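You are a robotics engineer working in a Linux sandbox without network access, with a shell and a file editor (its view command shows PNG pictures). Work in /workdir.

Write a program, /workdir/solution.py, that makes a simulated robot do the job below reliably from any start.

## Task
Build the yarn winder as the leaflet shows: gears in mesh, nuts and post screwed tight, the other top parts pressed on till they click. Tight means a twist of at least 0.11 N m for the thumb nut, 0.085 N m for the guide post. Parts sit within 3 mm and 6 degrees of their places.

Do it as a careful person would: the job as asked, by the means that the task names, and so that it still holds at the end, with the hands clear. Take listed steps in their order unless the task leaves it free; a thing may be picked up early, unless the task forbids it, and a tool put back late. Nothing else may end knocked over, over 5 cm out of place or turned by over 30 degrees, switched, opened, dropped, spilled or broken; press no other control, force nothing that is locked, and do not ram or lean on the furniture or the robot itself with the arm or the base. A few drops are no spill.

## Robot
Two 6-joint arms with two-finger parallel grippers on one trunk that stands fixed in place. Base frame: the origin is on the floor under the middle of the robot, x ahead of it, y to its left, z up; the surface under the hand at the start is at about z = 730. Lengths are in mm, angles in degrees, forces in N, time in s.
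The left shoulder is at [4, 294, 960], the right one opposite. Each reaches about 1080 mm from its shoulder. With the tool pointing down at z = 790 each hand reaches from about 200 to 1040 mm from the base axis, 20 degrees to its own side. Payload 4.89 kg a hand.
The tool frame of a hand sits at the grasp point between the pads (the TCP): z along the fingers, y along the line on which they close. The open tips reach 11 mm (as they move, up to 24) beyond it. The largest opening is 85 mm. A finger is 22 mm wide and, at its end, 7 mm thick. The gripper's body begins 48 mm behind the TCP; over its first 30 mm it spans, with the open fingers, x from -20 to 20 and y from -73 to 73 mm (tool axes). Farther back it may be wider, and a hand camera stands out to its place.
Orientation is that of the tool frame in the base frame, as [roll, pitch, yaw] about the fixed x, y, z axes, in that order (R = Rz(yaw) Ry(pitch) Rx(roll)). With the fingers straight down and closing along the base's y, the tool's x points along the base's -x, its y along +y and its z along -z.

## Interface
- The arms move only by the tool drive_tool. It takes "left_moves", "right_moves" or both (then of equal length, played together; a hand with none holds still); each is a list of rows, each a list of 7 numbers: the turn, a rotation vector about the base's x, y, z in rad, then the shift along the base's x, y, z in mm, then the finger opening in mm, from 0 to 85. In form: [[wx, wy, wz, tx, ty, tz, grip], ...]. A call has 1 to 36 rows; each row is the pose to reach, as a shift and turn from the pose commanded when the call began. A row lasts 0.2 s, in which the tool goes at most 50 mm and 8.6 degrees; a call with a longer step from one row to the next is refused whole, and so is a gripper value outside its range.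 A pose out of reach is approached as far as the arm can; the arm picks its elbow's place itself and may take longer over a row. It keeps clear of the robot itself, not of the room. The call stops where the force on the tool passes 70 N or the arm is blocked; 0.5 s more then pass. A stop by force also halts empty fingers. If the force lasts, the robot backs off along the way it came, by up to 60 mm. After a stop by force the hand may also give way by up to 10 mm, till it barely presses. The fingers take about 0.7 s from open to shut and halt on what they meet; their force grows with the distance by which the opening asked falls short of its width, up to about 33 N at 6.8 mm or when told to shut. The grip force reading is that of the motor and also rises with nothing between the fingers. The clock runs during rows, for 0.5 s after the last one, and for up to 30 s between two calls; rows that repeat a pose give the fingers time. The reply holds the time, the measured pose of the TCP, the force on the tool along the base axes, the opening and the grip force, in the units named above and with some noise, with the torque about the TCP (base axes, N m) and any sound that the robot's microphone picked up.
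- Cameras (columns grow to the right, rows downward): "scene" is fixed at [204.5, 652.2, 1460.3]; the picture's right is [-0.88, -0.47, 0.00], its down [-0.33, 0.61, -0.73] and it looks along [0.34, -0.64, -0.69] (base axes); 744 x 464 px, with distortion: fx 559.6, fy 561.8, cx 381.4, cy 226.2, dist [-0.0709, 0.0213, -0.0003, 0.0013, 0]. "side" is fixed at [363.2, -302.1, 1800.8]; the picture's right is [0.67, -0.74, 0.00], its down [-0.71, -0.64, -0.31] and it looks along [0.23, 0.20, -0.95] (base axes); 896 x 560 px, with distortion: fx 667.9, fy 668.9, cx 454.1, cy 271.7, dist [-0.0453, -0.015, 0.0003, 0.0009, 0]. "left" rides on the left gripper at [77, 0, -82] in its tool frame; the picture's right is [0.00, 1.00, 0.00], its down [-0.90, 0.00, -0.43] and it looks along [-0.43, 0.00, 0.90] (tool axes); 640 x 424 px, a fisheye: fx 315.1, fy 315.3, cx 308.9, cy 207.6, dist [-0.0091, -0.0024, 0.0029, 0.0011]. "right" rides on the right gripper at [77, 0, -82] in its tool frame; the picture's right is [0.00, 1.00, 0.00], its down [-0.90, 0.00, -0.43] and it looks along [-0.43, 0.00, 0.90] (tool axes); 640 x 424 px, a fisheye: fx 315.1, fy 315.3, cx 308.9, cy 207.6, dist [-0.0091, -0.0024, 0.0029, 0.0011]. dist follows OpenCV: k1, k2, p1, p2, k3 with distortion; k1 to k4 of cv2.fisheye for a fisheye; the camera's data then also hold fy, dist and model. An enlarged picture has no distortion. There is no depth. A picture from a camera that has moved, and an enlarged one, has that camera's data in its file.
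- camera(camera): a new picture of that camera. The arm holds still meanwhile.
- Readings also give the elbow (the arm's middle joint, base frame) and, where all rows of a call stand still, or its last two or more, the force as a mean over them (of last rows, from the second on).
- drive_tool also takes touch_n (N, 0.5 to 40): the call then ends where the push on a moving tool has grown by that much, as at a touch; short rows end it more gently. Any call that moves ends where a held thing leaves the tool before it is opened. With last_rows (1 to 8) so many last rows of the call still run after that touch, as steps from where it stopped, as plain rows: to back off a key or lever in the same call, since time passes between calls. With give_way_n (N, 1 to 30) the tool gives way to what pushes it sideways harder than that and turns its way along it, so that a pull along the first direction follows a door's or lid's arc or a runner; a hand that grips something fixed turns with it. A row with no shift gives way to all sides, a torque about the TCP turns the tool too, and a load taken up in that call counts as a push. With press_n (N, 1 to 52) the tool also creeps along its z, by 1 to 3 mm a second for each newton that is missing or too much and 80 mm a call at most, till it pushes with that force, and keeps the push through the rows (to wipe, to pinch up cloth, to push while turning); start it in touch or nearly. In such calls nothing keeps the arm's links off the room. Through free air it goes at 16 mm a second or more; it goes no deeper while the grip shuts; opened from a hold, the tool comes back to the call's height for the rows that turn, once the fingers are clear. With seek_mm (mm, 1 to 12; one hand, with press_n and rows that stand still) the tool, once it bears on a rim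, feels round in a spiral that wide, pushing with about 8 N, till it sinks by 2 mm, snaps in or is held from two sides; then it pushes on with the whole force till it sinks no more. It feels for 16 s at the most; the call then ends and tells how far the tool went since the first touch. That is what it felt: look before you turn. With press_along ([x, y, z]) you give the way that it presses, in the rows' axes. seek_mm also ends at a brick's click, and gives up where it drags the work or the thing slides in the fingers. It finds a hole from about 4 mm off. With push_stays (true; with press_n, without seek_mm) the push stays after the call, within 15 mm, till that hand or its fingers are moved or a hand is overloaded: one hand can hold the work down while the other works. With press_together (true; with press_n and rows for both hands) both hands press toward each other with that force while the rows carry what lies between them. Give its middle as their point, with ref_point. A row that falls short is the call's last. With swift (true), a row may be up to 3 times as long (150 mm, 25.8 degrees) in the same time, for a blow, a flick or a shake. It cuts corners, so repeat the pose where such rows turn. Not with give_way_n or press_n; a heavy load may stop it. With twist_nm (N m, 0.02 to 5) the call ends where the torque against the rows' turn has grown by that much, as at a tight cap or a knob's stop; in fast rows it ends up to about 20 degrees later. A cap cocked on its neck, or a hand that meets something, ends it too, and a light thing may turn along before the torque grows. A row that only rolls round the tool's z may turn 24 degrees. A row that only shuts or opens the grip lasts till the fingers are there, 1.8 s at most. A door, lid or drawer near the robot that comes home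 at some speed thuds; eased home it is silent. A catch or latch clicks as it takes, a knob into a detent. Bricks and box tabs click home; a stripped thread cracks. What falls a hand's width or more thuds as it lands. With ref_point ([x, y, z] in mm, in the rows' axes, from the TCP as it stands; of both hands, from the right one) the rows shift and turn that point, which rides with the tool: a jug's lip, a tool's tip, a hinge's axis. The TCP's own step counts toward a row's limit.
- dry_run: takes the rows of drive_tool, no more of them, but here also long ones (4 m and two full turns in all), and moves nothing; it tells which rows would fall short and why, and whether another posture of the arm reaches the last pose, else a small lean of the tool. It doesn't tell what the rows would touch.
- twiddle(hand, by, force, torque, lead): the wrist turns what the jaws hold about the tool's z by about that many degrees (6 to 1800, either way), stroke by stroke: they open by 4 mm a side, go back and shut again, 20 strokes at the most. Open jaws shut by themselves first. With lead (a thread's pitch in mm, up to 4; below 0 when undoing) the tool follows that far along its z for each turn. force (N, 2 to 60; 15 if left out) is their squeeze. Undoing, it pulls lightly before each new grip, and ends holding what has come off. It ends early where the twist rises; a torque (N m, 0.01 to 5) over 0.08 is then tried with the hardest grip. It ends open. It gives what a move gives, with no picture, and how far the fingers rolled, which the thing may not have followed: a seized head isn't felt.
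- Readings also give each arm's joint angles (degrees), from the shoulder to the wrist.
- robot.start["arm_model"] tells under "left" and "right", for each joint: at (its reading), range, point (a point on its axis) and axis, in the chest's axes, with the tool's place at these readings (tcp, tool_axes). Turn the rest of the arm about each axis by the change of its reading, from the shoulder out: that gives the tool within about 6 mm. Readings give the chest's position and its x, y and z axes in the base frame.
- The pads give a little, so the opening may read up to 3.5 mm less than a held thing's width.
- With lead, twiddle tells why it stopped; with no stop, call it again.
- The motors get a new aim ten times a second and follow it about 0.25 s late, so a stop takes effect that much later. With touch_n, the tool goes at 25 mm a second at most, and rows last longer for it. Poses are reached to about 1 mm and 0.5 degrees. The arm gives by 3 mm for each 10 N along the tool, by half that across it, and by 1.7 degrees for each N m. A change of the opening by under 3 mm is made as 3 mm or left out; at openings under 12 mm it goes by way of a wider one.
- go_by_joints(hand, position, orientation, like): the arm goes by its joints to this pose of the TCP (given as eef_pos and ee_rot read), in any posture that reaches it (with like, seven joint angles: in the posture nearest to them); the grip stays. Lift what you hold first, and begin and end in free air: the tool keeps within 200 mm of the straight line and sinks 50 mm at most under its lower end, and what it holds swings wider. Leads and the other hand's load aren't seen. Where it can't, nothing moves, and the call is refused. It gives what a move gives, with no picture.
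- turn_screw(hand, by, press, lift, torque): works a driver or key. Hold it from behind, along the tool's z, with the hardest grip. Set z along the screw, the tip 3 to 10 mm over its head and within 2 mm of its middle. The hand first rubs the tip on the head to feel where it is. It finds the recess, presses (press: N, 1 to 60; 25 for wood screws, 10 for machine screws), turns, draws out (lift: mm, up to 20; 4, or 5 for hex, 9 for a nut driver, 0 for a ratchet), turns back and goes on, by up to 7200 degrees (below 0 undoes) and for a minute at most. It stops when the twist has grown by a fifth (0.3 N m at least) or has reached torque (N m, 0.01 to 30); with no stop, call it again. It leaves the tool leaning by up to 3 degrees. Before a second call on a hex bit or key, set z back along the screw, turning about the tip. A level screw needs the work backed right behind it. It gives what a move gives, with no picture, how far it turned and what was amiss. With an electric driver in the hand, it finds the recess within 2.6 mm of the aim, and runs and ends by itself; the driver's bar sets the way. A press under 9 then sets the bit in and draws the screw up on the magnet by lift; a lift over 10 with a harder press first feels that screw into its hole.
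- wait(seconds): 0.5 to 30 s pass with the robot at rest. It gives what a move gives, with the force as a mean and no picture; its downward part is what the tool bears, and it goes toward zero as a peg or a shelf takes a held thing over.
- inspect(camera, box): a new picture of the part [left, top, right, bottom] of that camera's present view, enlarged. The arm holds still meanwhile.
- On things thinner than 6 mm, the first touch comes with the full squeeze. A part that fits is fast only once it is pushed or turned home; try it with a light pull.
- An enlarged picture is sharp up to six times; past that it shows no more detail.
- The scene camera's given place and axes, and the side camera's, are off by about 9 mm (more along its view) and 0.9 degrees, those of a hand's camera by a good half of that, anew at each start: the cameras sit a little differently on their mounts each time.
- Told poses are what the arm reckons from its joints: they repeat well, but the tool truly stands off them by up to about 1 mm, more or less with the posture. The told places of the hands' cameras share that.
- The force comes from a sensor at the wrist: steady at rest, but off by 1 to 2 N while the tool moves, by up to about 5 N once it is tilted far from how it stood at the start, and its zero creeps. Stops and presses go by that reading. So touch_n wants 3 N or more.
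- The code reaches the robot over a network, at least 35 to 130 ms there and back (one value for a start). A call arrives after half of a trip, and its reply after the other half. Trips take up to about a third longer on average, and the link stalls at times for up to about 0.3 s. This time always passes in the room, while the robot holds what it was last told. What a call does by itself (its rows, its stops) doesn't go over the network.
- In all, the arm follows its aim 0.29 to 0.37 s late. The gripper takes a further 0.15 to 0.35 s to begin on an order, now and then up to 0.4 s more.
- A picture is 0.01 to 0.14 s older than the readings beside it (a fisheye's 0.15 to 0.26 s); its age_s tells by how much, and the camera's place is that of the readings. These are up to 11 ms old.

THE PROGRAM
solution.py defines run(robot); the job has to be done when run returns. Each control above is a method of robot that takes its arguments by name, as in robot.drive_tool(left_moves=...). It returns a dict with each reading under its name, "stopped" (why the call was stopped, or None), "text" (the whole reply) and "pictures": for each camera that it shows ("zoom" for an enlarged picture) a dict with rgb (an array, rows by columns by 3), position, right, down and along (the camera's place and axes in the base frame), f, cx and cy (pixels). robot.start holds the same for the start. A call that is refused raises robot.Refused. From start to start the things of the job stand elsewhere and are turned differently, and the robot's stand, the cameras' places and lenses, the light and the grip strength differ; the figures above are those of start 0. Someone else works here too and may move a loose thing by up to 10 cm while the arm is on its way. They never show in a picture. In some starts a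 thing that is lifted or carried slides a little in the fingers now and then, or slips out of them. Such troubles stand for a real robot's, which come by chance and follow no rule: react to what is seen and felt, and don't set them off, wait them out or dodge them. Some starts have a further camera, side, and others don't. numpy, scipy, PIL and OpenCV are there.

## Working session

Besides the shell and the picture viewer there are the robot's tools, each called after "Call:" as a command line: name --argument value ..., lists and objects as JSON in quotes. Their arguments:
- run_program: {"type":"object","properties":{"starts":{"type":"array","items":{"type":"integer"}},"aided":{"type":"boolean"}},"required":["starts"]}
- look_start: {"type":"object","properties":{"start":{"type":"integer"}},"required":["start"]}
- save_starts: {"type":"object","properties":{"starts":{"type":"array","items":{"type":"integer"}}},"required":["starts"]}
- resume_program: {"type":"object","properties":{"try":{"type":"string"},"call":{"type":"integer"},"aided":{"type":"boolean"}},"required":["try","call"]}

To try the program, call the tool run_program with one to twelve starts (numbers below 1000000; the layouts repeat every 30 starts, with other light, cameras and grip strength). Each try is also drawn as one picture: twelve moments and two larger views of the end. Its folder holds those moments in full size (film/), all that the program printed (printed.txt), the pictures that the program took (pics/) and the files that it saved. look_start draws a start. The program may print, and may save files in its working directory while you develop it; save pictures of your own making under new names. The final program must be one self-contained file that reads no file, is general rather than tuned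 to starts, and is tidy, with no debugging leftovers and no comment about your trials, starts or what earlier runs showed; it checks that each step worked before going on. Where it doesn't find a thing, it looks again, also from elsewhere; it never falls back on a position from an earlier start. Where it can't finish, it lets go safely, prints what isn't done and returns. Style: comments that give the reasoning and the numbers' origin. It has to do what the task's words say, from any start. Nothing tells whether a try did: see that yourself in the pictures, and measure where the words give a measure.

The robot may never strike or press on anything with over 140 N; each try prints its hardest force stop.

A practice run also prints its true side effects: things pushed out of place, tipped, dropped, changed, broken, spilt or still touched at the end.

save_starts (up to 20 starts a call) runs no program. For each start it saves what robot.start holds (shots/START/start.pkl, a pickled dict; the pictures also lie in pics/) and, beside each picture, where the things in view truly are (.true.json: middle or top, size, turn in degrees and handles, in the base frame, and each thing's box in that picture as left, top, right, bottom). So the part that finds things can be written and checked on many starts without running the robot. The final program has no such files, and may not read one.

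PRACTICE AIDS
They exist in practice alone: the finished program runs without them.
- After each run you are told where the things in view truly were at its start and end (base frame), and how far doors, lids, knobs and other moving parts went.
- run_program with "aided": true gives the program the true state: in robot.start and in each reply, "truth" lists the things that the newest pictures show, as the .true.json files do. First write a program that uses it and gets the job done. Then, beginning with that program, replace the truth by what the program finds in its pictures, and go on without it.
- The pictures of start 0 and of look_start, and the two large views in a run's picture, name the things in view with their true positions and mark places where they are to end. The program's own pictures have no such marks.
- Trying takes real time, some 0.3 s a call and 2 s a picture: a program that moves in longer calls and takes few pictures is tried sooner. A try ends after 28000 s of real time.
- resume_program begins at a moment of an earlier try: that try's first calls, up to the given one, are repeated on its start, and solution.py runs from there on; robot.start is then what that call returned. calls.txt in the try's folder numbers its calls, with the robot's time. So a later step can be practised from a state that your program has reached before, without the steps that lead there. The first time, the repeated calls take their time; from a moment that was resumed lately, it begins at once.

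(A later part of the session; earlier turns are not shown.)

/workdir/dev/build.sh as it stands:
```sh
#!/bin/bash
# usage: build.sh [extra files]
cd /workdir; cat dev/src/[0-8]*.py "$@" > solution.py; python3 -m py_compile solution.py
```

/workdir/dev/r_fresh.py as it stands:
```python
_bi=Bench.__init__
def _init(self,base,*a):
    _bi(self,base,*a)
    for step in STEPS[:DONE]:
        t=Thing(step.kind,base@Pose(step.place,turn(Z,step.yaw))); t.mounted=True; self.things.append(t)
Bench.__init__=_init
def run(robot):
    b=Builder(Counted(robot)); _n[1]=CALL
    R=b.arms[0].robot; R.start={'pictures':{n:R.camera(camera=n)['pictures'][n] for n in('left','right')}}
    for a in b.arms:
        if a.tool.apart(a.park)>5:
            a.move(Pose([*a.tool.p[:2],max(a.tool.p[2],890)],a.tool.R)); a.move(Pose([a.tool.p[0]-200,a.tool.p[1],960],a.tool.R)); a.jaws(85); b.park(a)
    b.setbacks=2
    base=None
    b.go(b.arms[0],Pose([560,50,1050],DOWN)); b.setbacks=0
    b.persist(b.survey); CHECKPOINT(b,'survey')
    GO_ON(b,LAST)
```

```bash
cd /workdir && cat dev/src/70_plan.py
```

```text
# ---------------------------------------------------------------------------------------------
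# Planning: where the hand takes a part, where it sets it down, and the way between
# ---------------------------------------------------------------------------------------------
PAD = 11.0          # half the width of a finger
SKIM = 1.6          # the fingertips stay this far over the table, whose height is known to 1 mm
BACK = 50.0         # the hand draws back this far from a part that it has set down
HOVER = 65.0        # the hand looks at a part from this far short of it
CHANCE = np.random.default_rng(0)

Way = collections.namedtuple("Way", "about pitch shift endwise deep", defaults=(0, False, False))


class Grasp:
    """A hold on a part. The hand is turned `about` the part's axis, pitched off that axis and
    shifted along its own x; `endwise` puts the pads on the two ends of a lying part, and `deep`
    takes an upright one at its foot."""

    def __init__(self, kind, pose, way, slack, table):
        standing, self.way = not kind.lies(pose), way
        if standing:
            frame, (self.width, height) = pose, kind.grip
            if pose.axis[2] < 0:
                frame, height = flipped(kind, pose), 2
            elif way.deep:
                height = 2.5
            if kind not in (LARGE, EYE):
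                # Turns count from the base's edges, so that some hold runs right along them.
                frame = frame @ Pose([0, 0, 0], turn(Z, -heading(frame.R[:, 0])))
        else:
            # The part's roll about its own axis is of no account.
            frame = Pose(pose.p, turn(Z, heading(pose.axis)) @ turn(Y, angle_between(pose.axis, Z)))
            height = kind.side
            if way.endwise:
                frame, self.width, height = frame @ Pose(kind.shape.middle, turn(X, 90)), kind.height, 0
        R = frame.R @ turn(Z, way.about) @ turn(Y, way.pitch) @ DOWN
        tip = frame @ (height * Z) + way.shift * R[:, 0]
        sine, cosine = abs(np.sin(np.radians(way.pitch))), abs(np.cos(np.radians(way.pitch)))
        if not standing and not way.endwise:
            crossing = height + way.shift / (R[:, 0] @ pose.axis)
            self.width = 2 * kind.shape.radius_at(crossing + np.linspace(-PAD, PAD, 23) / sine).max()
        self.opening = min(self.width + slack, 85)
        # How much lower than their middle the slanting fingertips (7 mm thick) end.
        dip = PAD * abs(R[2, 0]) + (self.opening / 2 + 7) * abs(R[2, 1])
        if standing:
            # A slanting pad meets a low part with its lower corner. A leaning part is met higher up.
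            inward = min(1.0, abs(way.pitch) / 50) * PAD * R[:, 0] * np.sign(R[:, 0] @ frame.axis)
            tip = tip + inward + (PAD * sine - inward @ frame.axis) * frame.axis
            short = max(0.0, table + SKIM + dip - tip[2])
            tip, self.sound = tip + short * Z, short < 5
        else:
            # As deep as the table allows, or 8 mm past the axis.
            rise = (tip - frame.p - (tip - frame.p) @ frame.axis * frame.axis)[2]
            depth = min((tip[2] - table - SKIM - dip) / -R[2, 2], 8 + rise / -R[2, 2] + 11 * cosine)
            tip = tip + depth * R[:, 2]
        self.tool = Pose(tip - fingertip(self.width) * R[:, 2], R)
        self.hold = self.tool.inv() @ pose
        self.bite = PAD
        if not standing:
            # How far inside the pads' edges they meet the part: abreast of its axis, at its widest
            # stretch or at both its ends. A pose may be 2 mm off, so there is a chance down to -2.
            levels = np.arange(0.5, kind.height)
            levels = levels[[0, -1]] if way.endwise else levels[kind.shape.radius_at(levels) > self.width / 2 - 0.5]
            x, _, z = (self.hold @ np.outer(levels, Z)).T
            inside = np.minimum(PAD - np.abs(x), fingertip(self.width) - z)
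            self.bite = inside.min() if way.endwise else inside.max(initial=-PAD)
            self.sound = self.bite > -2 and (way.endwise or self.width > 15)
        # Slanting pads mustn't meet a wider stretch of the part first, such as a gear's teeth.
        x, y, z = (self.hold @ kind.skin).T
        between = (np.abs(x) < PAD) & (z < fingertip(self.width))
        self.sound &= way.endwise or not (np.abs(y[between]) > self.width / 2 + 1).any()

    @property
    def hover(self):
        return self.tool + -HOVER * self.tool.axis


class Planner:
    """Collision checks for one arm, with the parts in `apart` taken off the table."""

    def __init__(self, bench, arm, *apart):
        self.bench, self.arm, self.table = bench, arm, arm.table
        # The idle arm is parked by the time that this one comes near.
        self.blocks, self.known = np.array(bench.obstacles(*apart) + robot_body(arm.side)), {}
        self.blocks[:, :3] += arm.base.p - bench.base.p     # the two arms reckon places up to 2 mm apart

    def gap(self, tool, opening, load=None):
        """Room left round the hand, its load and the arm; below 0 if the pose can't be had."""
        arm = posture(self.arm.side, tool)
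        if arm is None:
            return -np.inf
        hand = placed(tool, hand_balls(round(opening)))
        forearm = arm[1][-10:-1]
        # By dry_run the arm stops where the hand comes within 20 mm of its own forearm.
        folded = (cdist(hand[:, :3], forearm[:, :3]) - hand[:, 3:] - forearm[:, 3]).min() < 25
        if folded or (hand[:, 2] - hand[:, 3]).min() < self.table + SKIM - 0.7:
            return -np.inf
        if load is not None:
            hand = np.vstack([hand, placed(tool, load)])
        links = min(clearance(arm[1], self.blocks), (arm[1][:, 2] - arm[1][:, 3]).min() - self.table)
        return min(clearance(hand, self.blocks), links - 5)

    def cost(self, poses, opening):
        """What speaks against working in these poses: little room, a wound-up wrist, a long reach."""
        room = np.inf
        for pose in poses:
            room = min(room, self.gap(pose, opening))
            if room < 1.5:          # poses are reached to about 1 mm
                return np.inf
        roll = posture(self.arm.side, poses[0])[0]
        reach = np.linalg.norm((poses[0].p - SHOULDER * [1, self.arm.side, 1])[:2])
        return 12 / min(room, 20) + (roll / 140) ** 4 + abs(roll) / 500 + (reach / 900) ** 4

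    def grasps(self, kind, pose, ways):
        """The feasible ones of these ways as (cost, grasp), the best first."""
        found, lowest = [], (pose @ kind.surface)[:, 2].min()
        for way in ways:
            # 7 mm beside each pad forgive a rough measurement; in a tight place less must do.
            for slack, penalty in ((14, 0), (8, 1.5), (5, 4)):
                grasp = Grasp(kind, pose, way, slack, lowest if lowest > self.table + 5 else self.table)
                halfway = grasp.tool + -20 * grasp.tool.axis
                cost = self.cost([grasp.tool, halfway, grasp.hover], grasp.opening) if grasp.sound else np.inf
                if cost < np.inf:
                    # A part that only the pads' edges meet tends to squirt out, so that comes last.
                    penalty += max(0, 4 - grasp.bite) ** 2 / 2
                    found.append((cost + penalty + 8 * abs(grasp.tool.R[2, 1]) + abs(way.shift) / 8, grasp))
                    break
        return sorted(found, key=lambda item: item[0])

    def setting_down(self, grasp, pose):
        """The cost of leaving a part, held so, on the table in this pose."""
        tool = pose @ grasp.hold.inv()
        # Fingertips that reach lower than the part touch first, and it drops the last few mm.
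        hand = placed(tool, hand_balls(round(grasp.opening)))
        tool = tool + np.clip(self.table + SKIM - (hand[:, 2] - hand[:, 3]).min(), 1, 7) * Z
        clear = tool + -BACK * tool.axis
        turning = tool.askew(grasp.tool) / 10
        return self.cost([tool, tool + 25 * Z, clear, clear + 60 * Z], grasp.opening) + turning

    def detours(self, start, goal):
        """Corners of the plain ways: the straight one, then ever higher and wider ones."""
        yield [goal]
        shoulder, top = SHOULDER * [1, self.arm.side, 1], max(start.p[2], goal.p[2])
        for rise, back in sorted(itertools.product((0, 15, 35, 60, 100, 150, 220), (0, 70, 160, 280)), key=sum):
            lifted = [Pose([*pose.p[:2], top + rise], pose.R) for pose in (start, goal)]
            drawn = [pose + back * unit((shoulder - pose.p) * [1, 1, 0]) for pose in lifted]
            # At arm's length the hand can only rise as it draws back.
            lifted = [pose if posture(self.arm.side, pose) else None for pose in lifted]
            yield [pose for pose in (lifted[0], *(drawn if back else ()), lifted[1], goal) if pose]

    def explore(self, start, goal, free):
        """Corners of a way out of a nook, or None: trees of random steps grow from both ends till they meet."""
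        def nearest(tree, pose):
            return min(tree, key=lambda way: way[-1].apart(pose) + 80 * way[-1].askew(pose))

        straight, trees = glide(self.arm.side, start, goal, 20, 10), ([[start]], [[goal]])
        for own, other in [trees, trees[::-1]] * 250:
            aim = straight[CHANCE.integers(len(straight))]
            aim = aim.turned(spin(CHANCE.normal(0, 0.25, 3))) + CHANCE.normal(80 * Z, 110)
            way = nearest(own, aim)
            way = way + glide(self.arm.side, way[-1], aim, 50, 20)[:1]
            if free(way[-2:]):
                own.append(way)
                rest = nearest(other, way[-1])
                if free([way[-1], rest[-1]]):
                    return (way + rest[::-1] if own is trees[0] else rest + way[::-1])[1:]
        return None

    def route(self, start, goal, opening, load=None):
        """Corners of the lowest free way to the goal; None if there is none.

        A low way keeps a part's fall short if it slips."""
        def free(corners):
            poses = [pose for a, b in zip(corners, corners[1:]) for pose in glide(self.arm.side, a, b, 12, 6)]
            poses = [pose for first in range(7) for pose in poses[first::7]]        # a coarse pass first
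            return all(self.gap(pose, opening, load) >= min(
                room, *(gap + growth * np.linalg.norm(pose.p - p) for gap, p in ends)) for pose in poses)

        # 12 mm of room allow for cut corners; near the ends there needn't be more than they have.
        ends = [(max(self.gap(pose, opening, load), -3) - 1, pose.p) for pose in (start, goal)]
        for room, growth in ((12, 0.15), (8, 0.05), (4, 0.02)):
            plain = (corners for corners in self.detours(start, goal) if free([start] + corners))
            corners = next(plain, None) or self.explore(start, goal, free)
            if corners:
                return corners
        return None

    def free_places(self, near):
        """Bare places on the table in front of the base, the roomy ones near that point first."""
        base, low = self.bench.base, self.bench.limits[0]
        places = [base @ [x, y, -BASE_THICK] for x in np.arange(-125, low[0] + 90, -40) for y in range(-280, 400, 40)]
        rated = []
        for place in places:
            place[2] = self.table
            room = clearance(np.r_[place + 10 * Z, 0][None], self.blocks)
            if room > 55:           # half the longest part, and 10 mm
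                rated.append((np.linalg.norm(place - near) - 4 * min(room, 95), place))
        return [place for _, place in sorted(rated, key=lambda item: item[0])]


def ways_to_hold(thing, purpose):
    """Lists of ways to "mount", "stand", "lay" or just "shift" a part, the plain ones first."""
    kind = thing.kind
    if not thing.lying:
        # No finger may come down on the crank pin or on the eye's ring.
        turns = [about for about in range(0, 360, 15) if kind not in (LARGE, EYE)
                 or abs(wrap(about - 90 * (kind is EYE), 180)) <= 45]
        if purpose != "shift":
            return [[Way(about, 58 if purpose == "lay" else 0) for about in turns]]
        # The usual hold takes only a nut's top 6 mm, too little where its height is unsure.
        return [[Way(*way, deep=kind is NUT) for way in itertools.product(turns, (0, 14, -14, 26, -26, 38), shifts)]
                for shifts in ([0], [-5, 5])]
    if purpose == "stand":
        # The hand leans 32 degrees to the part's top end and ends 58 degrees the other way, camera
        # uppermost: that shares the quarter turn so that neither camera nor body meets the table.
        return [[Way(180, 58)]]

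    def ways(rolls, shifts, endwise=False):
        return [Way(about + roll, sign * pitch, sign * shift, endwise) for about, sign in ((180, 1), (0, -1))
                for roll in rolls for pitch in (90, 76, 104, 62, 118, 50, 130) for shift in shifts]

    # Beside the base the pads may have to go to one end of a part, or overhang one thinner than they are wide.
    ends = kind.side - np.array([3, kind.height - 5]) if kind.height > 2 * PAD else np.array([4, 8])
    return [ways([0], [0]), ways([11, -11, 20, -20], [0]) + ways([0, 11, -11], [*ends, *-ends])
            + (ways([0, 8, -8], [0, -5, 5], True) if kind.height < 83 else [])]
```

```bash
cd /workdir && sed -n 1,420p dev/src/80_build.py
```

```text
# ---------------------------------------------------------------------------------------------
# The job
# ---------------------------------------------------------------------------------------------
class Step:
    """One part's place on the base; heights are those of its underside over the base's top.

    seat: where it is home. entry: where it meets its pin, by default that pin's tip.
    rest: how far over the seat its thread or catch stops it. short: how far over it the hand stops.
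    yaw: its turn, where that matters. torque: for a screwed part. click: for a pressed one."""

    def __init__(self, kind, pin, seat, entry=None, rest=0, short=0, yaw=0, torque=None, click=False):
        self.kind, self.pin, self.place = kind, pin, np.r_[PINS[pin][:2], seat]
        self.length = (entry or PINS[pin][2]) - seat        # of its way down the pin
        self.rest, self.short, self.yaw, self.torque, self.click = rest + short, short, yaw, torque, click
        self.name = f"{kind.name} on the {pin}"

    def poses(self, base):
        """All the poses of the part that are right."""
        return twins(self.kind, base @ Pose(self.place, turn(Z, self.yaw)), 15)


# The leaflet's steps in its order. It shows the crank pointing outward, which puts a tooth of the
# large gear on the line of the axles; the middle gear then needs a gap there, and the small a tooth.
# The seats follow from the parts' heights and from the shoulders on the axles.
STEPS = [Step(SPACER, "right axle", 0), Step(SPACER, "middle axle", 0),
         Step(SPACER, "tall axle", 0, short=9),         # the palm would meet the axle's tip
         Step(SMALL, "tall axle", 10, yaw=-90), Step(MIDDLE, "middle axle", 10, yaw=-80),
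         Step(LARGE, "right axle", 10, yaw=-90),
         Step(NUT, "middle axle", 33.3, rest=6, torque=0.11), Step(NUT, "right axle", 33.3, rest=6, torque=0.11),
         Step(PLATTER, "tall axle", 50, rest=2, click=True),
         Step(NUT, "tall axle", 67.5, rest=6, torque=0.11),
         Step(POST, "front stud", 0, rest=4, torque=0.085),
         Step(SPOOL, "rear pin", 0, rest=3, click=True),
         Step(EYE, "front stud", 71, 81, rest=3, yaw=90, click=True),
         Step(CONE, "tall axle", 54, 80, rest=3, click=True),
         Step(HANDLE, "crank pin", 20, rest=3, click=True)]

# Where the survey's pictures are taken from: the tool's place in the base's frame, and its pitch.
STATIONS = {"left": [(-190, 50, 15), (-190, 310, 15), (60, 340, 0)],
            "right": [(-190, -260, 15), (60, -280, 0), (60, 10, 0)]}
SEATED = 1.8        # the hand knows a held part's height this well
PITCH = 1.0         # of the M6 threads
ATTEMPTS = 12       # setbacks that one step may meet before the job is given up
UNREADABLE = ValueError, IndexError, cv2.error      # what a fit raises if a picture shows too little


class Builder:
    def __init__(self, robot):
        self.arms = [Arm(robot, "left"), Arm(robot, "right")]
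        self.bench = None
        self.lost = []          # parts that have gone from where they were last known
        self.setbacks = 0       # in the present step

    @property
    def spread(self):
        """How far the places to look from are varied, once a second attempt has failed too."""
        return float(np.clip(25 * (self.setbacks - 1), 0, 80))

    def other(self, arm):
        return self.arms[arm is self.arms[0]]

    def planner(self, arm, *apart):
        return Planner(self.bench, arm, *apart, arm.held)

    # -- Moving ---------------------------------------------------------------------------------
    def park(self, arm):
        if arm.tool.apart(arm.park) > 5:
            self.travel(arm, arm.park)

    def may_go(self, arm, pose):
        return self.planner(arm).gap(pose, 85) > 10 if self.bench else posture(arm.side, pose)

    def travel(self, arm, goal):
        """Move the hand to a pose by a free way. Before the survey all poses lie high over the table."""
        corners = [goal]
        if self.bench:
            load = placed(arm.hold, Thing(arm.held.kind, Pose([0, 0, 0])).balls()) if arm.held else None
            corners = self.planner(arm).route(arm.tool, goal, arm.opening, load)
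        if corners is None:
            raise Setback("there is no free way for the hand")
        # A part is carried at half speed, 11 cm/s, so that it won't roll far if it slips.
        if arm.move(*corners, step=22 if arm.held else 45):
            raise Setback(f"the hand was stopped on its way: {arm.reply['stopped']}")

    def go(self, arm, goal):
        """Only one arm works at a time, so the two can't meet."""
        self.park(self.other(arm))
        self.travel(arm, goal)

    def effort(self, arm, pose):
        """What it costs to get there, and after setbacks a random share, so that other ways get tried."""
        effort = arm.tool.apart(pose) / 1000 + arm.tool.askew(pose) / 10
        return effort + CHANCE.uniform(0, self.spread / 40)

    # -- Getting to know the bench --------------------------------------------------------------
    def elsewhere(self):
        """A shift for a place to look from: aside, back or up, never toward the leaflet."""
        x, y, z = CHANCE.uniform(-1, 1, 3) * self.spread
        return np.array([-abs(x), y, abs(z) / 2])

    def find_winder(self):
        """The base's rough pose, from where the left hand is or else from places along the table."""
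        arm = self.arms[0]
        for y in (None, -100, 100, -250, 250)[self.spread > 0:]:
            if y is not None:
                self.go(arm, Pose([520, y, 1080] + self.elsewhere(), turn(Y, 15) @ DOWN))
            base = find_base(arm.look())
            if base:
                return base
        raise Setback("the winder's base isn't to be seen")

    def views_of_base(self, arm, base):
        """Close pictures of the base from all sides; a place out of reach is drawn toward the shoulder."""
        centre, views = base @ [-15, 10, 0], []
        inward = unit((SHOULDER * [1, arm.side, 1] - centre) * [1, 1, 0])
        for yaw, pitch, distance, shift in CALIBRATION:
            aim = centre + shift * Y + self.elsewhere() / 2
            poses = [aimed(aim + back * inward, distance, yaw, pitch) for back in (0, 40, 80, 120)]
            for pose in [pose for pose in poses if self.may_go(arm, pose)][:1]:
                self.go(arm, pose)
                views.append(arm.look(centre, 175))
        return views

    def calibrate(self, arm, base):
        """Find where an arm's camera truly sits, and the base as that arm reckons it."""
        views = self.views_of_base(arm, base)
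        mount, base, scatter, count = solve_mount(views, base)
        print("cal", arm.name, (CAMERA.inv() @ mount).p.round(1), base.p.round(1), round(heading(base.R[:, 0]), 2), round(scatter, 2), count)  # dev
        # The views show up to 32 screws; near half of them must agree, to half a mm.
        if scatter > 0.5 or count < 14:
            raise Setback(f"the {arm.name} camera's pictures of the base don't agree")
        arm.mount, arm.base = mount, base

    def overview(self, arm):
        """Pictures of this arm's half of the table, from 290 mm over the base."""
        views = []
        for x, y, pitch in STATIONS[arm.name]:
            place = arm.base @ [x, y, 290] + self.elsewhere()
            poses = [Pose(place - back * X, turn(Y, pitch - back / 10) @ DOWN) for back in (0, 50, 100, 150)]
            for pose in [pose for pose in poses if self.may_go(arm, pose)][:1]:
                self.go(arm, pose)
                views.append(arm.look())
        return views

    def survey(self):
        """Calibrate both cameras on the base, and find the leaflet, the table's edges and the parts."""
        base, views = self.find_winder(), []
        for arm in self.arms:
            if arm.base is None:
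                self.calibrate(arm, base)
            views += self.overview(arm)
        base = self.arms[0].base
        leaflet = find_leaflet(views[-1], base) or find_leaflet(views[0], base)
        if leaflet is None:
            raise Setback("the leaflet isn't to be seen")
        unbounded = Bench(base, leaflet, 2000, 2000)
        edges = [table_edge(views, base, way, unbounded.room[:3] + unbounded.winder) for way in (-Y, -X)]
        self.bench = Bench(base, leaflet, *edges)
        self.bench.start_over(views)
        print("stock", edges, [k.name for k in KINDS if self.bench.missing(k)], [(t.kind.name, t.middle.round().tolist(), bool(t.upright)) for t in self.bench.things])  # dev

    def viewpoint(self, point, distance, earlier=()):
        """Bring an open hand to where its camera looks down on a point, well aside of the `earlier` views."""
        options, screens = [], self.bench.room + self.bench.fixed()
        for arm in self.arms:
            planner = self.planner(arm)
            for yaw, pitch in itertools.product(range(-150, 181, 30), (20, 5, -10, -22)):
                pose = aimed(point, distance, yaw, pitch)
                eye = pose @ CAMERA
                fresh = all(eye.apart(view.cam) > distance / 2.5 for view in earlier)
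                if fresh and not behind(point[None] + 5 * Z, eye.p, screens, 8)[0]:
                    cost = planner.cost([pose], 85) + abs(pitch - 20) / 25 + self.effort(arm, pose)
                    options.append((cost, arm, pose))
        cost, arm, pose = min(options, key=lambda item: item[0], default=(np.inf, None, None))
        if cost == np.inf:
            raise Setback("there is no place to look from")
        self.go(arm, pose)
        if arm.asked < 85:
            arm.jaws(85)
        return arm

    def lose(self, thing, why):
        """Strike a part from the stock, so that it will be looked for."""
        self.bench.things.remove(thing)
        self.lost.append(thing)
        raise Setback(f"the {thing.kind.name} {why}")

    def locate(self, arm, thing):
        """Measure a loose part from where the hand is."""
        if thing.perched:
            return
        kind, before = thing.kind, thing.pose
        view = arm.look(thing.middle, max(kind.radius, kind.height / 2) + 24)
        hidden = self.bench.fixed() + self.bench.room
        score, pose = fit_resting(view, kind, np.r_[thing.middle[:2], arm.table], 14, hidden)
        print("locate", kind.name, arm.name, (pose @ kind.shape.middle).round(1), round(score, 2), TRUTH(kind, pose))  # dev
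        if kind.even and pose.axis @ before.axis < 0:
            pose = flipped(kind, pose)
        # A faint fit will do where it only confirms what an earlier look has shown.
        same = pose.apart(before) < 5 and angle_between(pose.axis, before.axis) < 8
        if score < (0.2 if same else 0.3):
            DEBUG(view, kind.shape, pose, "lost")  # dev
            self.lose(thing, "isn't where it was")
        thing.pose = min(twins(kind, pose, 1), key=before.askew)
        change, sight = thing.middle - before @ kind.shape.middle, unit(thing.middle - view.cam.p) * [1, 1, 0]
        if thing.lying and np.linalg.norm(change) < 5:
            # The more a view slants, the less it tells of distance: there the earlier look stands.
            thing.pose = thing.pose + -(change @ sight) * sight

    def find_perched(self, views, kind, low, high):
        """Look in these views for a part that may rest anywhere in the box from low to high."""
        bench = self.bench
        bench.strike(views)
        score, pose = fit_perched(views, kind, low, high, bench.winder + bench.pins + bench.known() + bench.room)
        PERCHED(self, views, kind, low, high, score, pose)  # dev
        if score > 0.3:
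            # Taken a little too high, it keeps the fingertips off what it rests on.
            thing = Thing(kind, pose + 1.5 * Z)
            flat = settled(kind, pose, np.r_[thing.middle[:2], bench.table])
            thing.perched = flat.apart(pose) > 3 or angle_between(flat.axis, pose.axis) > 7
            thing.pose = thing.pose if thing.perched else flat
            bench.add(thing)
        bench.take_stock(views)

    def look_for(self, kind, near):
        """Find a part again: round the place where it was, all over the table, and on the winder."""
        bench, examined = self.bench, []
        # What is lost again and again where it seems to lie may not lie flat.
        clues = [near] if self.setbacks in range(3, ATTEMPTS, 2) else []

        def note_clues(views):
            spots = [spot for spot in bench.spots(views, kind) if spot.size.min() > kind.radius
                     and spot.frame.apart(bench.base) < KIT_REACH + 100] if bench.missing(kind) else []
            clues.extend(spot.frame.p for spot in sorted(spots, key=lambda spot: mismatch(spot.colour, kind)))

        def nearby():
            with contextlib.suppress(Setback):
                views = [self.viewpoint(np.r_[near[:2], bench.table + 110], 240).look()]
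                bench.strike(views)
                bench.take_stock(views)
                note_clues(views)

        def all_over():
            views = [view for arm in self.arms for view in self.overview(arm)]
            bench.start_over(views)
            note_clues(views)

        def by_clue():
            """Go round the best place that shows the part's colour but no part at rest."""
            places = [np.r_[clue[:2], bench.table] for clue in clues]
            for place in [p for p in places if all(np.linalg.norm(p - other) > 40 for other in examined)][:1]:
                examined.append(place)
                views = []
                with contextlib.suppress(Setback):
                    while len(views) < 4:
                        views.append(self.viewpoint(place + 15 * Z, 220, views).look(place + 15 * Z, 110))
                if len(views) > 1:
                    self.find_perched(views, kind, place + [-50, -50, 4], place + [50, 50, 80])

        def on_winder():
            arm = self.arms[(self.setbacks + (near[1] > bench.base.p[1])) % 2]
            low, high = np.array([[*BASE_LOW - 40, -16], [*BASE_HIGH + 40, 110]]) + arm.base.p
            self.find_perched(self.views_of_base(arm, arm.base), kind, low, high)

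        for arm in self.arms:
            arm.jaws(85)
        looks = [by_clue, nearby, by_clue, all_over, by_clue, by_clue]
        over_winder = clearance(np.r_[near[:2], bench.table, 0][None], bench.winder) < 40
        for look in [on_winder] + looks if over_winder else looks + [on_winder]:
            # A part that the dropped one has struck aside is looked for too, lest the hand meet it.
            if any(map(bench.missing, KINDS if look is all_over else [kind])):
                look()
        print("looked for", kind.name, [k.name for k in KINDS if self.bench.missing(k)], [t.middle.round().tolist() for t in self.bench.things if t.kind is kind], len(bench.strangers))  # dev

    # -- Choosing what to do with a part --------------------------------------------------------
    def seating(self, planner, step, hold, width):
        """The cheapest (cost, pose of the part) in which a hand that holds it so can seat it."""
        options = []
        for pose in step.poses(planner.arm.base):
            tool = pose @ hold.inv()
            key = round(heading(tool.R[:, 0]) / 3)
            if key not in planner.known:
                rises = np.linspace(step.short, step.length + 8, 4)
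                planner.known[key] = planner.cost([tool + rise * Z for rise in rises], width + 10)
            options.append((planner.known[key], pose))
        return min(options, key=lambda item: item[0])

    def plan_mount(self, thing, step):
        """(cost, arm, grasp, pose) to put an upright part straight on its place, or None."""
        options = []
        for arm in self.arms:
            planner = self.planner(arm, thing)
            for cost, grasp in planner.grasps(thing.kind, thing.pose, ways_to_hold(thing, "mount")[0]):
                more, pose = self.seating(planner, step, grasp.hold, grasp.width)
                turning = grasp.tool.askew(pose @ grasp.hold.inv()) / 10
                options.append((cost + more + turning + self.effort(arm, grasp.hover), arm, grasp, pose))
        return min((o for o in options if o[0] < np.inf), key=lambda item: item[0], default=None)

    def moves(self, thing, purpose):
        """One by one, the cheaper first: (cost, arm, grasp, pose) to set a part down elsewhere."""
        def unturned(grasp, place):
            tipped = thing.pose.turned(turn(grasp.tool.R[:, 1], -90 if purpose == "lay" else 0))
            return Pose(place) if purpose == "stand" else settled(thing.kind, tipped, place)

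        ends = [thing.pose]
        if purpose == "stand" and thing.kind.even and not thing.tried:
            ends.append(flipped(thing.kind, thing.pose))
        for ways in ways_to_hold(thing, purpose):
            options = []
            for arm, pose in itertools.product(self.arms, ends):
                planner = self.planner(arm, thing)
                options += [(cost + 3 * (grasp.tool.axis[2] + 1) + self.effort(arm, grasp.hover), planner, grasp)
                            for cost, grasp in planner.grasps(thing.kind, pose, ways)]
            for cost, planner, grasp in sorted(options, key=lambda item: item[0])[:6]:
                for place in planner.free_places((thing.middle + self.bench.base.p) / 2)[:12]:
                    targets = [unturned(grasp, place).turned(turn(Z, yaw), place) for yaw in range(0, 360, 20)]
                    rated = [(planner.setting_down(grasp, target), target) for target in targets]
                    for more, target in sorted(rated, key=lambda item: item[0])[:8]:
                        if more < 6:
                            yield cost + more, planner.arm, grasp, target

    def plan(self, thing, step):
        """The next move that brings a part nearer to its place: its purpose, arm, grasp and goal.

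        An upright part is mounted, a lying one is first stood up on the table, and one that stands
        on its head is first laid down. If it can't be taken for that, it is shifted to a better place."""
        patience = itertools.count(400, -1)         # trial plans; each takes up to a second

        def move_then(purpose, onward):
            """The first move that a cheap `onward` plan can follow, or else the best of a dozen."""
            now, tight = thing.pose, []
            for move in self.moves(thing, purpose):
                thing.pose = move[-1]
                plan, thing.pose = next(patience) > 0 and onward(), now
                if plan and plan[0] < 7:            # dearer plans have little room
                    return move
                tight += [(plan[0], move)] if plan else []
                if len(tight) == 12:
                    break
            return min(tight, key=lambda item: item[0])[1] if tight else None

        def mount():
            return self.plan_mount(thing, step)

        def stand():
            return move_then("stand", mount)

        def lay():
            return move_then("lay", stand)

        purpose, direct = ("mount", mount) if thing.upright else ("stand", stand) if thing.lying else ("lay", lay)
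        plan = None if thing.perched else direct()
        if plan is None:
            purpose = "shift"
            plan = next(self.moves(thing, purpose), None) if thing.perched else move_then(purpose, direct)
        if plan is None:
            if self.spread > 50:
                # What has seemed to be in the way for so long may be a mere patch of light.
                self.bench.strangers = []
            self.lose(thing, "can't be taken where it lies")
        return purpose, *plan[1:]

    # -- Handling -------------------------------------------------------------------------------
    def approach(self, thing, step):
        """Bring a hand to just short of a part and measure the part from there; gives the plan."""
        if (thing.lying or not thing.kind.even) and not thing.perched:
            self.locate(self.viewpoint(thing.middle, 215), thing)
        for _ in range(3):
            purpose, arm, planned, goal = self.plan(thing, step)
            print("plan", purpose, arm.name, tuple(planned.way), round(planned.opening), goal.p.round())  # dev
            thing.pose = expected = planned.tool @ planned.hold
            arm.jaws(planned.opening)
            self.go(arm, planned.hover)
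            self.locate(arm, thing)
            if angle_between(thing.pose.axis, expected.axis) > 20:
                continue
            for _, grasp in self.planner(arm, thing).grasps(thing.kind, thing.pose, [planned.way]):
                if grasp.tool.apart(planned.tool) < 8 and grasp.tool.askew(planned.tool) < 0.3:
                    return purpose, arm, grasp, goal
        raise Setback(f"the {thing.kind.name} isn't seen the same way twice")

    def pick_up(self, arm, thing, grasp):
        """Take a part from just short of it; the last 30 mm go by touch, in case it has been moved."""
        if arm.asked != grasp.opening:
            arm.jaws(grasp.opening)
        arm.move(grasp.hover, grasp.tool + -30 * grasp.tool.axis, settle=0)
        if arm.move(grasp.tool, touch_n=6) and arm.tool.apart(grasp.tool) > 2.5:
            arm.move(grasp.hover)
            self.lose(thing, "has something in the fingers' way")
        reached = arm.tool
        gripped = arm.shut_on(grasp.width)
        print("grip", round(arm.opening, 1), round(grasp.width, 1), arm.reply[arm.name + "_gripper_force"], (reached.p - grasp.tool.p).round(1), arm.reply[arm.name + "_wrist_force"])  # dev
        if not gripped:
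            arm.jaws(grasp.opening)
            arm.move(grasp.hover)
            self.lose(thing, "isn't what the jaws shut on")
        # The pads centre the part between them; else it sits as it lay.
        hold = reached.inv() @ thing.pose
        arm.held, arm.hold = thing, hold + (grasp.hold.p[1] - hold.p[1]) * Y
        if thing.perched:
            arm.move(arm.tool + 60 * Z, touch_n=15)         # off any pin that it has dropped onto
        else:
            arm.move(arm.tool + 14 * Z)
        self.check_hold(arm)

    def check_hold(self, arm):
        """See how the part sits in the jaws now, as it may have slid or be gone; gives whether it is seen."""
        thing, kind = arm.held, arm.held.kind
        if arm.emptied:
            thing.pose, arm.held = arm.tool @ arm.hold, None
            self.lose(thing, "slipped from the fingers")
        view = arm.look(arm.tool @ arm.hold @ kind.shape.middle, max(kind.radius, kind.height / 2) + 14)
        pose, support = fit_held(view, kind, view.tool @ arm.hold)
        HOLD(arm, view, pose, support)  # dev
        if support < 0.25:
            return False
        # Across the pads their own centring is surer than the picture.
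        arm.hold = view.tool.inv() @ pose
        arm.hold = arm.hold + -(arm.hold @ kind.shape.middle)[1] * Y
        return True
```

```bash
cd /workdir && printf 'DONE=12; LAST=13; CALL=417\n' > /tmp/par.py && dev/build.sh dev/devrun.py /tmp/par.py dev/r_fresh.py && ls runs | tail -20
```

```text
042_start114
042_start115
042_start116
042_start117
042_start118
042_start119
042_start120
042_start121
043_start111
044_start111
045_start111
046_start111
047_start111
048_start111
049_start111
050_start111
051_start111
052_start111
053_start111
054_start111
```

Call:
resume_program --try "042_start111" --call 417 --aided true

```text
start 111: the program ran to its end; ended at 1508 s after 164 calls; force stops 0; side effects: none; picture: runs/056_start111/film.png
truly, at the start (base frame, mm): gear spacer middle [717.0, -253.0, 735.0], turned 10.0 degrees; gear spacer middle [811.0, -435.0, 735.0], turned -163.0 degrees; gear spacer middle [665.0, -222.0, 735.0], turned -174.0 degrees; large gear middle [552.0, -165.0, 745.0], turned 4.0 degrees; middle gear middle [704.0, -325.0, 741.0], turned 155.0 degrees; small gear middle [908.0, -397.0, 755.0], turned 173.0 degrees; thumb nut middle [918.0, -87.0, 736.0], turned 76.0 degrees; thumb nut middle [902.0, -7.0, 736.0], turned 115.0 degrees; thumb nut middle [861.0, 214.0, 736.0], turned -172.0 degrees; crank handle middle [789.0, -273.0, 741.0], turned 5.0 degrees; yarn platter middle [634.0, 241.0, 738.0], turned -11.0 degrees; winding cone middle [639.0, 56.0, 752.0], turned 79.0 degrees; tension spool middle [810.0, -204.0, 741.0], turned -7.0 degrees; guide post middle [956.0, 232.0, 740.0], turned 100.0 degrees; guide eye middle [818.0, 145.0, 738.0], turned -105.0 degrees
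truly, at the end (base frame, mm): gear spacer middle [770.0, -32.0, 755.0], turned 9.0 degrees; gear spacer middle [770.0, 14.0, 755.0], turned -165.0 degrees; gear spacer middle [770.0, -105.0, 755.0], turned 132.0 degrees; large gear middle [770.0, -105.0, 775.0], turned -90.0 degrees; middle gear middle [770.0, -32.0, 771.0], turned -140.0 degrees; small gear middle [770.0, 13.0, 785.0], turned -180.0 degrees; thumb nut middle [770.0, -105.0, 789.0], turned 117.0 degrees; thumb nut middle [770.0, -32.0, 789.0], turned 146.0 degrees; thumb nut middle [770.0, 14.0, 824.0], turned -171.0 degrees; crank handle middle [789.0, -273.0, 741.0], turned 5.0 degrees; yarn platter middle [770.0, 13.0, 808.0], turned -11.0 degrees; winding cone middle [639.0, 56.0, 752.0], turned 79.0 degrees; tension spool middle [805.0, 102.0, 765.0], turned -136.0 degrees; guide post middle [740.0, 102.0, 791.0], turned -42.0 degrees; guide eye middle [740.0, 102.0, 838.0], turned 89.0 degrees
SETBACK the winder's base isn't to be seen
SETBACK the winder's base isn't to be seen
SETBACK the winder's base isn't to be seen
SETBACK the left arm falls short of a pose
SETBACK the winder's base isn't to be seen
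SETBACK the left arm falls short of a pose
```

```bash
cd /workdir && cat runs/056_start111/log.txt
```

```text
SHORT 430 left 17 0.3 from [ 521.  101. 1080.] at [ 519. -234. 1080.] to [ 520. -250. 1080.] lean [ 0. 15. -0.] yaw 0 [42.3, 61.6, 0.0, 2.6, 53.1, 80.2, 41.3] [331.9, 162.9, 1162.0] | 
SETBACK the winder's base isn't to be seen
SHORT 439 left 16 0.2 from [ 520.  100. 1081.] at [ 519. -234. 1080.] to [ 520. -250. 1080.] lean [ 0. 15. -0.] yaw 0 [42.2, 62.0, 0.0, 1.8, 52.7, 79.9, 41.2] [332.9, 163.0, 1160.0] | 
SETBACK the winder's base isn't to be seen
SHORT 447 left 18 0.4 from [ 497.  110. 1085.] at [ 509. -238. 1088.] to [ 511. -256. 1089.] lean [ 0. 15. -0.] yaw 0 [42.9, 61.6, 0.0, 1.4, 52.3, 80.1, 42.0] [328.9, 160.0, 1162.1] | 
SETBACK the winder's base isn't to be seen
SHORT 455 left 28 0.2 from [ 506.  107. 1089.] at [ 510. -238. 1085.] to [ 511. -266. 1085.] lean [ 0. 15. -0.] yaw 0 [42.8, 61.9, 0.0, 1.1, 52.1, 79.7, 41.9] [330.0, 160.2, 1160.1] | 
SETBACK the left arm falls short of a pose
SETBACK the winder's base isn't to be seen
SHORT 468 left 48 0.3 from [ 505.   52. 1113.] at [ 506. -234. 1096.] to [ 507. -282. 1094.] lean [ 0. 15. -0.] yaw 0 [42.8, 60.6, 0.0, 2.1, 51.8, 79.9, 42.1] [327.0, 163.1, 1169.0] | 
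SETBACK the left arm falls short of a pose
cal left [0.4 0.5 6.8] [769.6 -46.  750.3] 0.04 0.16 22
cal right [-0.5  1.8 13.2] [769.4 -46.2 749.3] 0.04 0.23 22
   took winding cone False 0.38 [639.  54. 753.] T:[ 0.4  1.7 -0.6] tilt 94/94 yaw 79.0/-108
   took crank handle False 0.4 [ 787. -273.  741.] T:[ 1.6 -0.3 -0.3] tilt 86/86 yaw 5.0/180
   took guide eye False 0.33 [819. 143. 739.] T:[-0.8  2.  -0.6] tilt 98/98 yaw -105.0/36
stock [528.0, 396.0] [] [('spacer', [770.0, -105.0, 755.0], True), ('spacer', [770.0, -32.0, 755.0], True), ('spacer', [770.0, 14.0, 755.0], True), ('small gear', [770.0, 14.0, 785.0], True), ('middle gear', [770.0, -32.0, 771.0], True), ('large gear', [770.0, -105.0, 771.0], True), ('thumb nut', [770.0, -32.0, 790.0], True), ('thumb nut', [770.0, -105.0, 790.0], True), ('platter', [770.0, 14.0, 808.0], True), ('thumb nut', [770.0, 14.0, 824.0], True), ('guide post', [739.0, 103.0, 791.0], True), ('tension spool', [804.0, 103.0, 765.0], True), ('winding cone', [639.0, 54.0, 753.0], False), ('crank handle', [787.0, -273.0, 741.0], False), ('guide eye', [819.0, 143.0, 739.0], False)]
== checkpoint survey call 515 cpu 20
locate guide eye left [817.7 146.1 738.6] 0.47 T:[ 0.8 -0.9 -0.6] tilt 98/98 yaw -105.0/22
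plan shift left (191, 118, np.float64(-3.8), False, False) 26 [660. 202. 741.]
locate guide eye left [817.4 146.4 738.7] 0.5 T:[ 1.1 -1.1 -0.6] tilt 98/98 yaw -105.0/84
grip 17.6 18.0 21.9 [-0.  -0.1  0.1] [1.3, -1.1, 0.9]
   same 0.43 slid 0.54 [ 1.  -1.   0.2] 0.01
   same 0.54 slid 0.44 [-1.4 -0.9  5.4] 0.08
hold guide eye 0.54 [ 1.01 -1.03  0.19] [-0.3  4.1 -0.2] 17.6 T:[ 0.4 -0.2  0.1] tilt 92/94 yaw -71.0/101 dbg 1
   same 0.45 slid 0.41 [-0.9 -0.7  1.9] 0.03
   same 0.45 slid 0.34 [-4.3  0.2  5.3] 0.1
hold guide eye 0.45 [-0.06 -0.46  0.01] [11.5  0.   5.1] 17.6 T:[ 0.7 -1.   0.3] tilt 95/97 yaw -172.0/-35 dbg 2
set down [ 0.  -0.2 -1.1] True [0.0, -1.2, 1.5]
locate guide eye left [644.2 193.2 738.6] 0.48 T:[ 0.3 -0.9 -0.6] tilt 98/98 yaw -102.0/28
plan stand left (180, 58, 0, False, False) 32 [604. 194. 730.]
locate guide eye left [643.1 192.5 738.6] 0.58 T:[ 1.3 -0.3 -0.5] tilt 98/98 yaw -102.0/77
grip 18.0 18.0 28.2 [-0.5  0.5  0.7] [-4.0, 1.8, 1.1]
   same 0.7 slid 0.71 [-0.6  0.5 -0. ] 0.01
   same 0.7 slid 0.31 [4.3 2.  4.5] 0.02
hold guide eye 0.7 [-0.64  0.49 -0.02] [-4.1  0.1  2.6] 18.0 T:[ 0.7 -1.   0.4] tilt 98/98 yaw -90.0/90 dbg 3
   same 0.61 slid 0.43 [-1.   0.5  2.1] 0.03
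   same 0.61 slid 0.42 [-2.2  0.4  3.2] 0.06
hold guide eye 0.61 [ 0.06  0.56 -0.03] [ 0.3  0.  -0.2] 18.0 T:[ 1.4 -0.9 -0.3] tilt 0/0 yaw 20.0/-160 dbg 4
set down [ 0.5 -0.1  2.9] True [2.5, -2.2, 0.5]
locate guide eye left [604.8 194.4 747.8] 0.51 T:[ 1.2 -0.4 -0.3] tilt 0/0 yaw 20.0/20
plan mount left (135, 0, 0, False, False) 32 [739. 103. 821.]
locate guide eye left [605.1 195.1 747.8] 0.5 T:[ 0.9 -1.1 -0.3] tilt 0/0 yaw 20.0/20
grip 17.6 18 23.2 [-0.   0.3 -0.5] [-0.8, -0.3, 1.0]
   same 0.63 slid 0.66 [-1.5  0.5  1.9] 0.04
   same 0.63 slid 0.4 [-2.9 -0.6  6. ] 0.1
hold guide eye 0.63 [0.17 0.51 0.09] [ 0.  -0.5 -0.7] 17.6 T:[ 0.4 -0.9 -0.2] tilt 0/0 yaw 20.0/-160 dbg 5
   same 0.72 slid 0.72 [-0.1  0.5  0. ] 0.0
   same 0.72 slid 0.41 [-3.8 -1.   6.1] 0.11
hold guide eye 0.72 [-0.11  0.48  0.05] [ 0.  -0.1 -0.1] 17.6 T:[ 1.3 -0.4 -0.4] tilt 1/0 yaw 89.0/-90 dbg 6
put on guide eye on the front stud left [0.55 0.07 0.63] stopped in row 7 (left hand): the force on the tool changed by as much as was asked; the commanded pose now lies on the row's line, as far along as the tool got [-0.9, 0.5, 1.8]
== checkpoint put call 564 cpu 31
press 13 [739.7 101.6 849.1] None [-2.7, 1.2, 12.9]
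   [ 574 heard snap ]
press 20 [740.1 102.4 878.7] None [-4.0, -0.3, 18.9]
SHORT 575 left 5 0.2 from [740. 102. 879.] at [740. 103. 879.] to [740. 102. 884.] lean [ 0. -0.  0.] yaw 44 [14.7, 41.3, 0.0, 72.5, 113.6, 90.0, 58.8] [328.8, 341.9, 1279.1] | 
seen guide eye on the front stud [-0.06 -0.04 -1.44] -0.9 0.67 T:[ 0.6 -0.6  0.2] tilt 0/0 yaw 89.0/-91
== checkpoint guide eye on the front stud call 580 cpu 32
```

View /workdir/runs/056_start111/film.png

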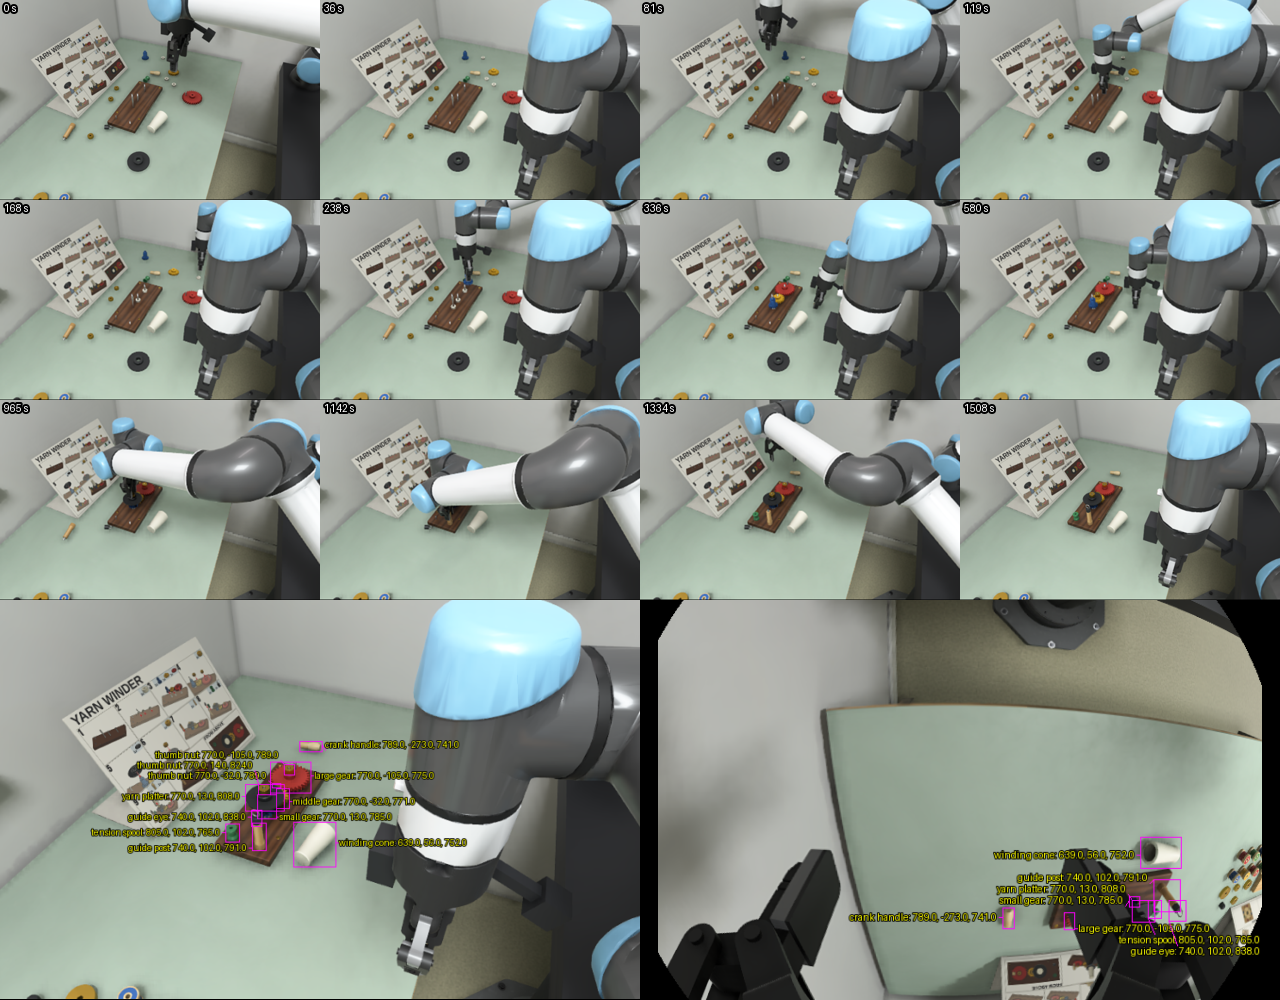

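```bash
cd /workdir && sed -i 's/for y in (None, -100, 100, -250, 250)\[self.spread > 0:\]:/for y in (None, -100, 100, -180, 250)[self.spread > 0:]:/' dev/src/80_build.py && dev/final.sh && cp solution.py dev/final_057.py && cp -r dev/src dev/src_v057 && grep -n "dev\b\|TRUTH\|DEBUG\|HOLD(\|PERCHED\|CHECKPOINT" solution.py | head; awk 'length>120' solution.py | head; wc solution.py; diff dev/final_042.py solution.py | grep -c '^[<>]'
```

```text
  2187  15016 114381 solution.py
27
```

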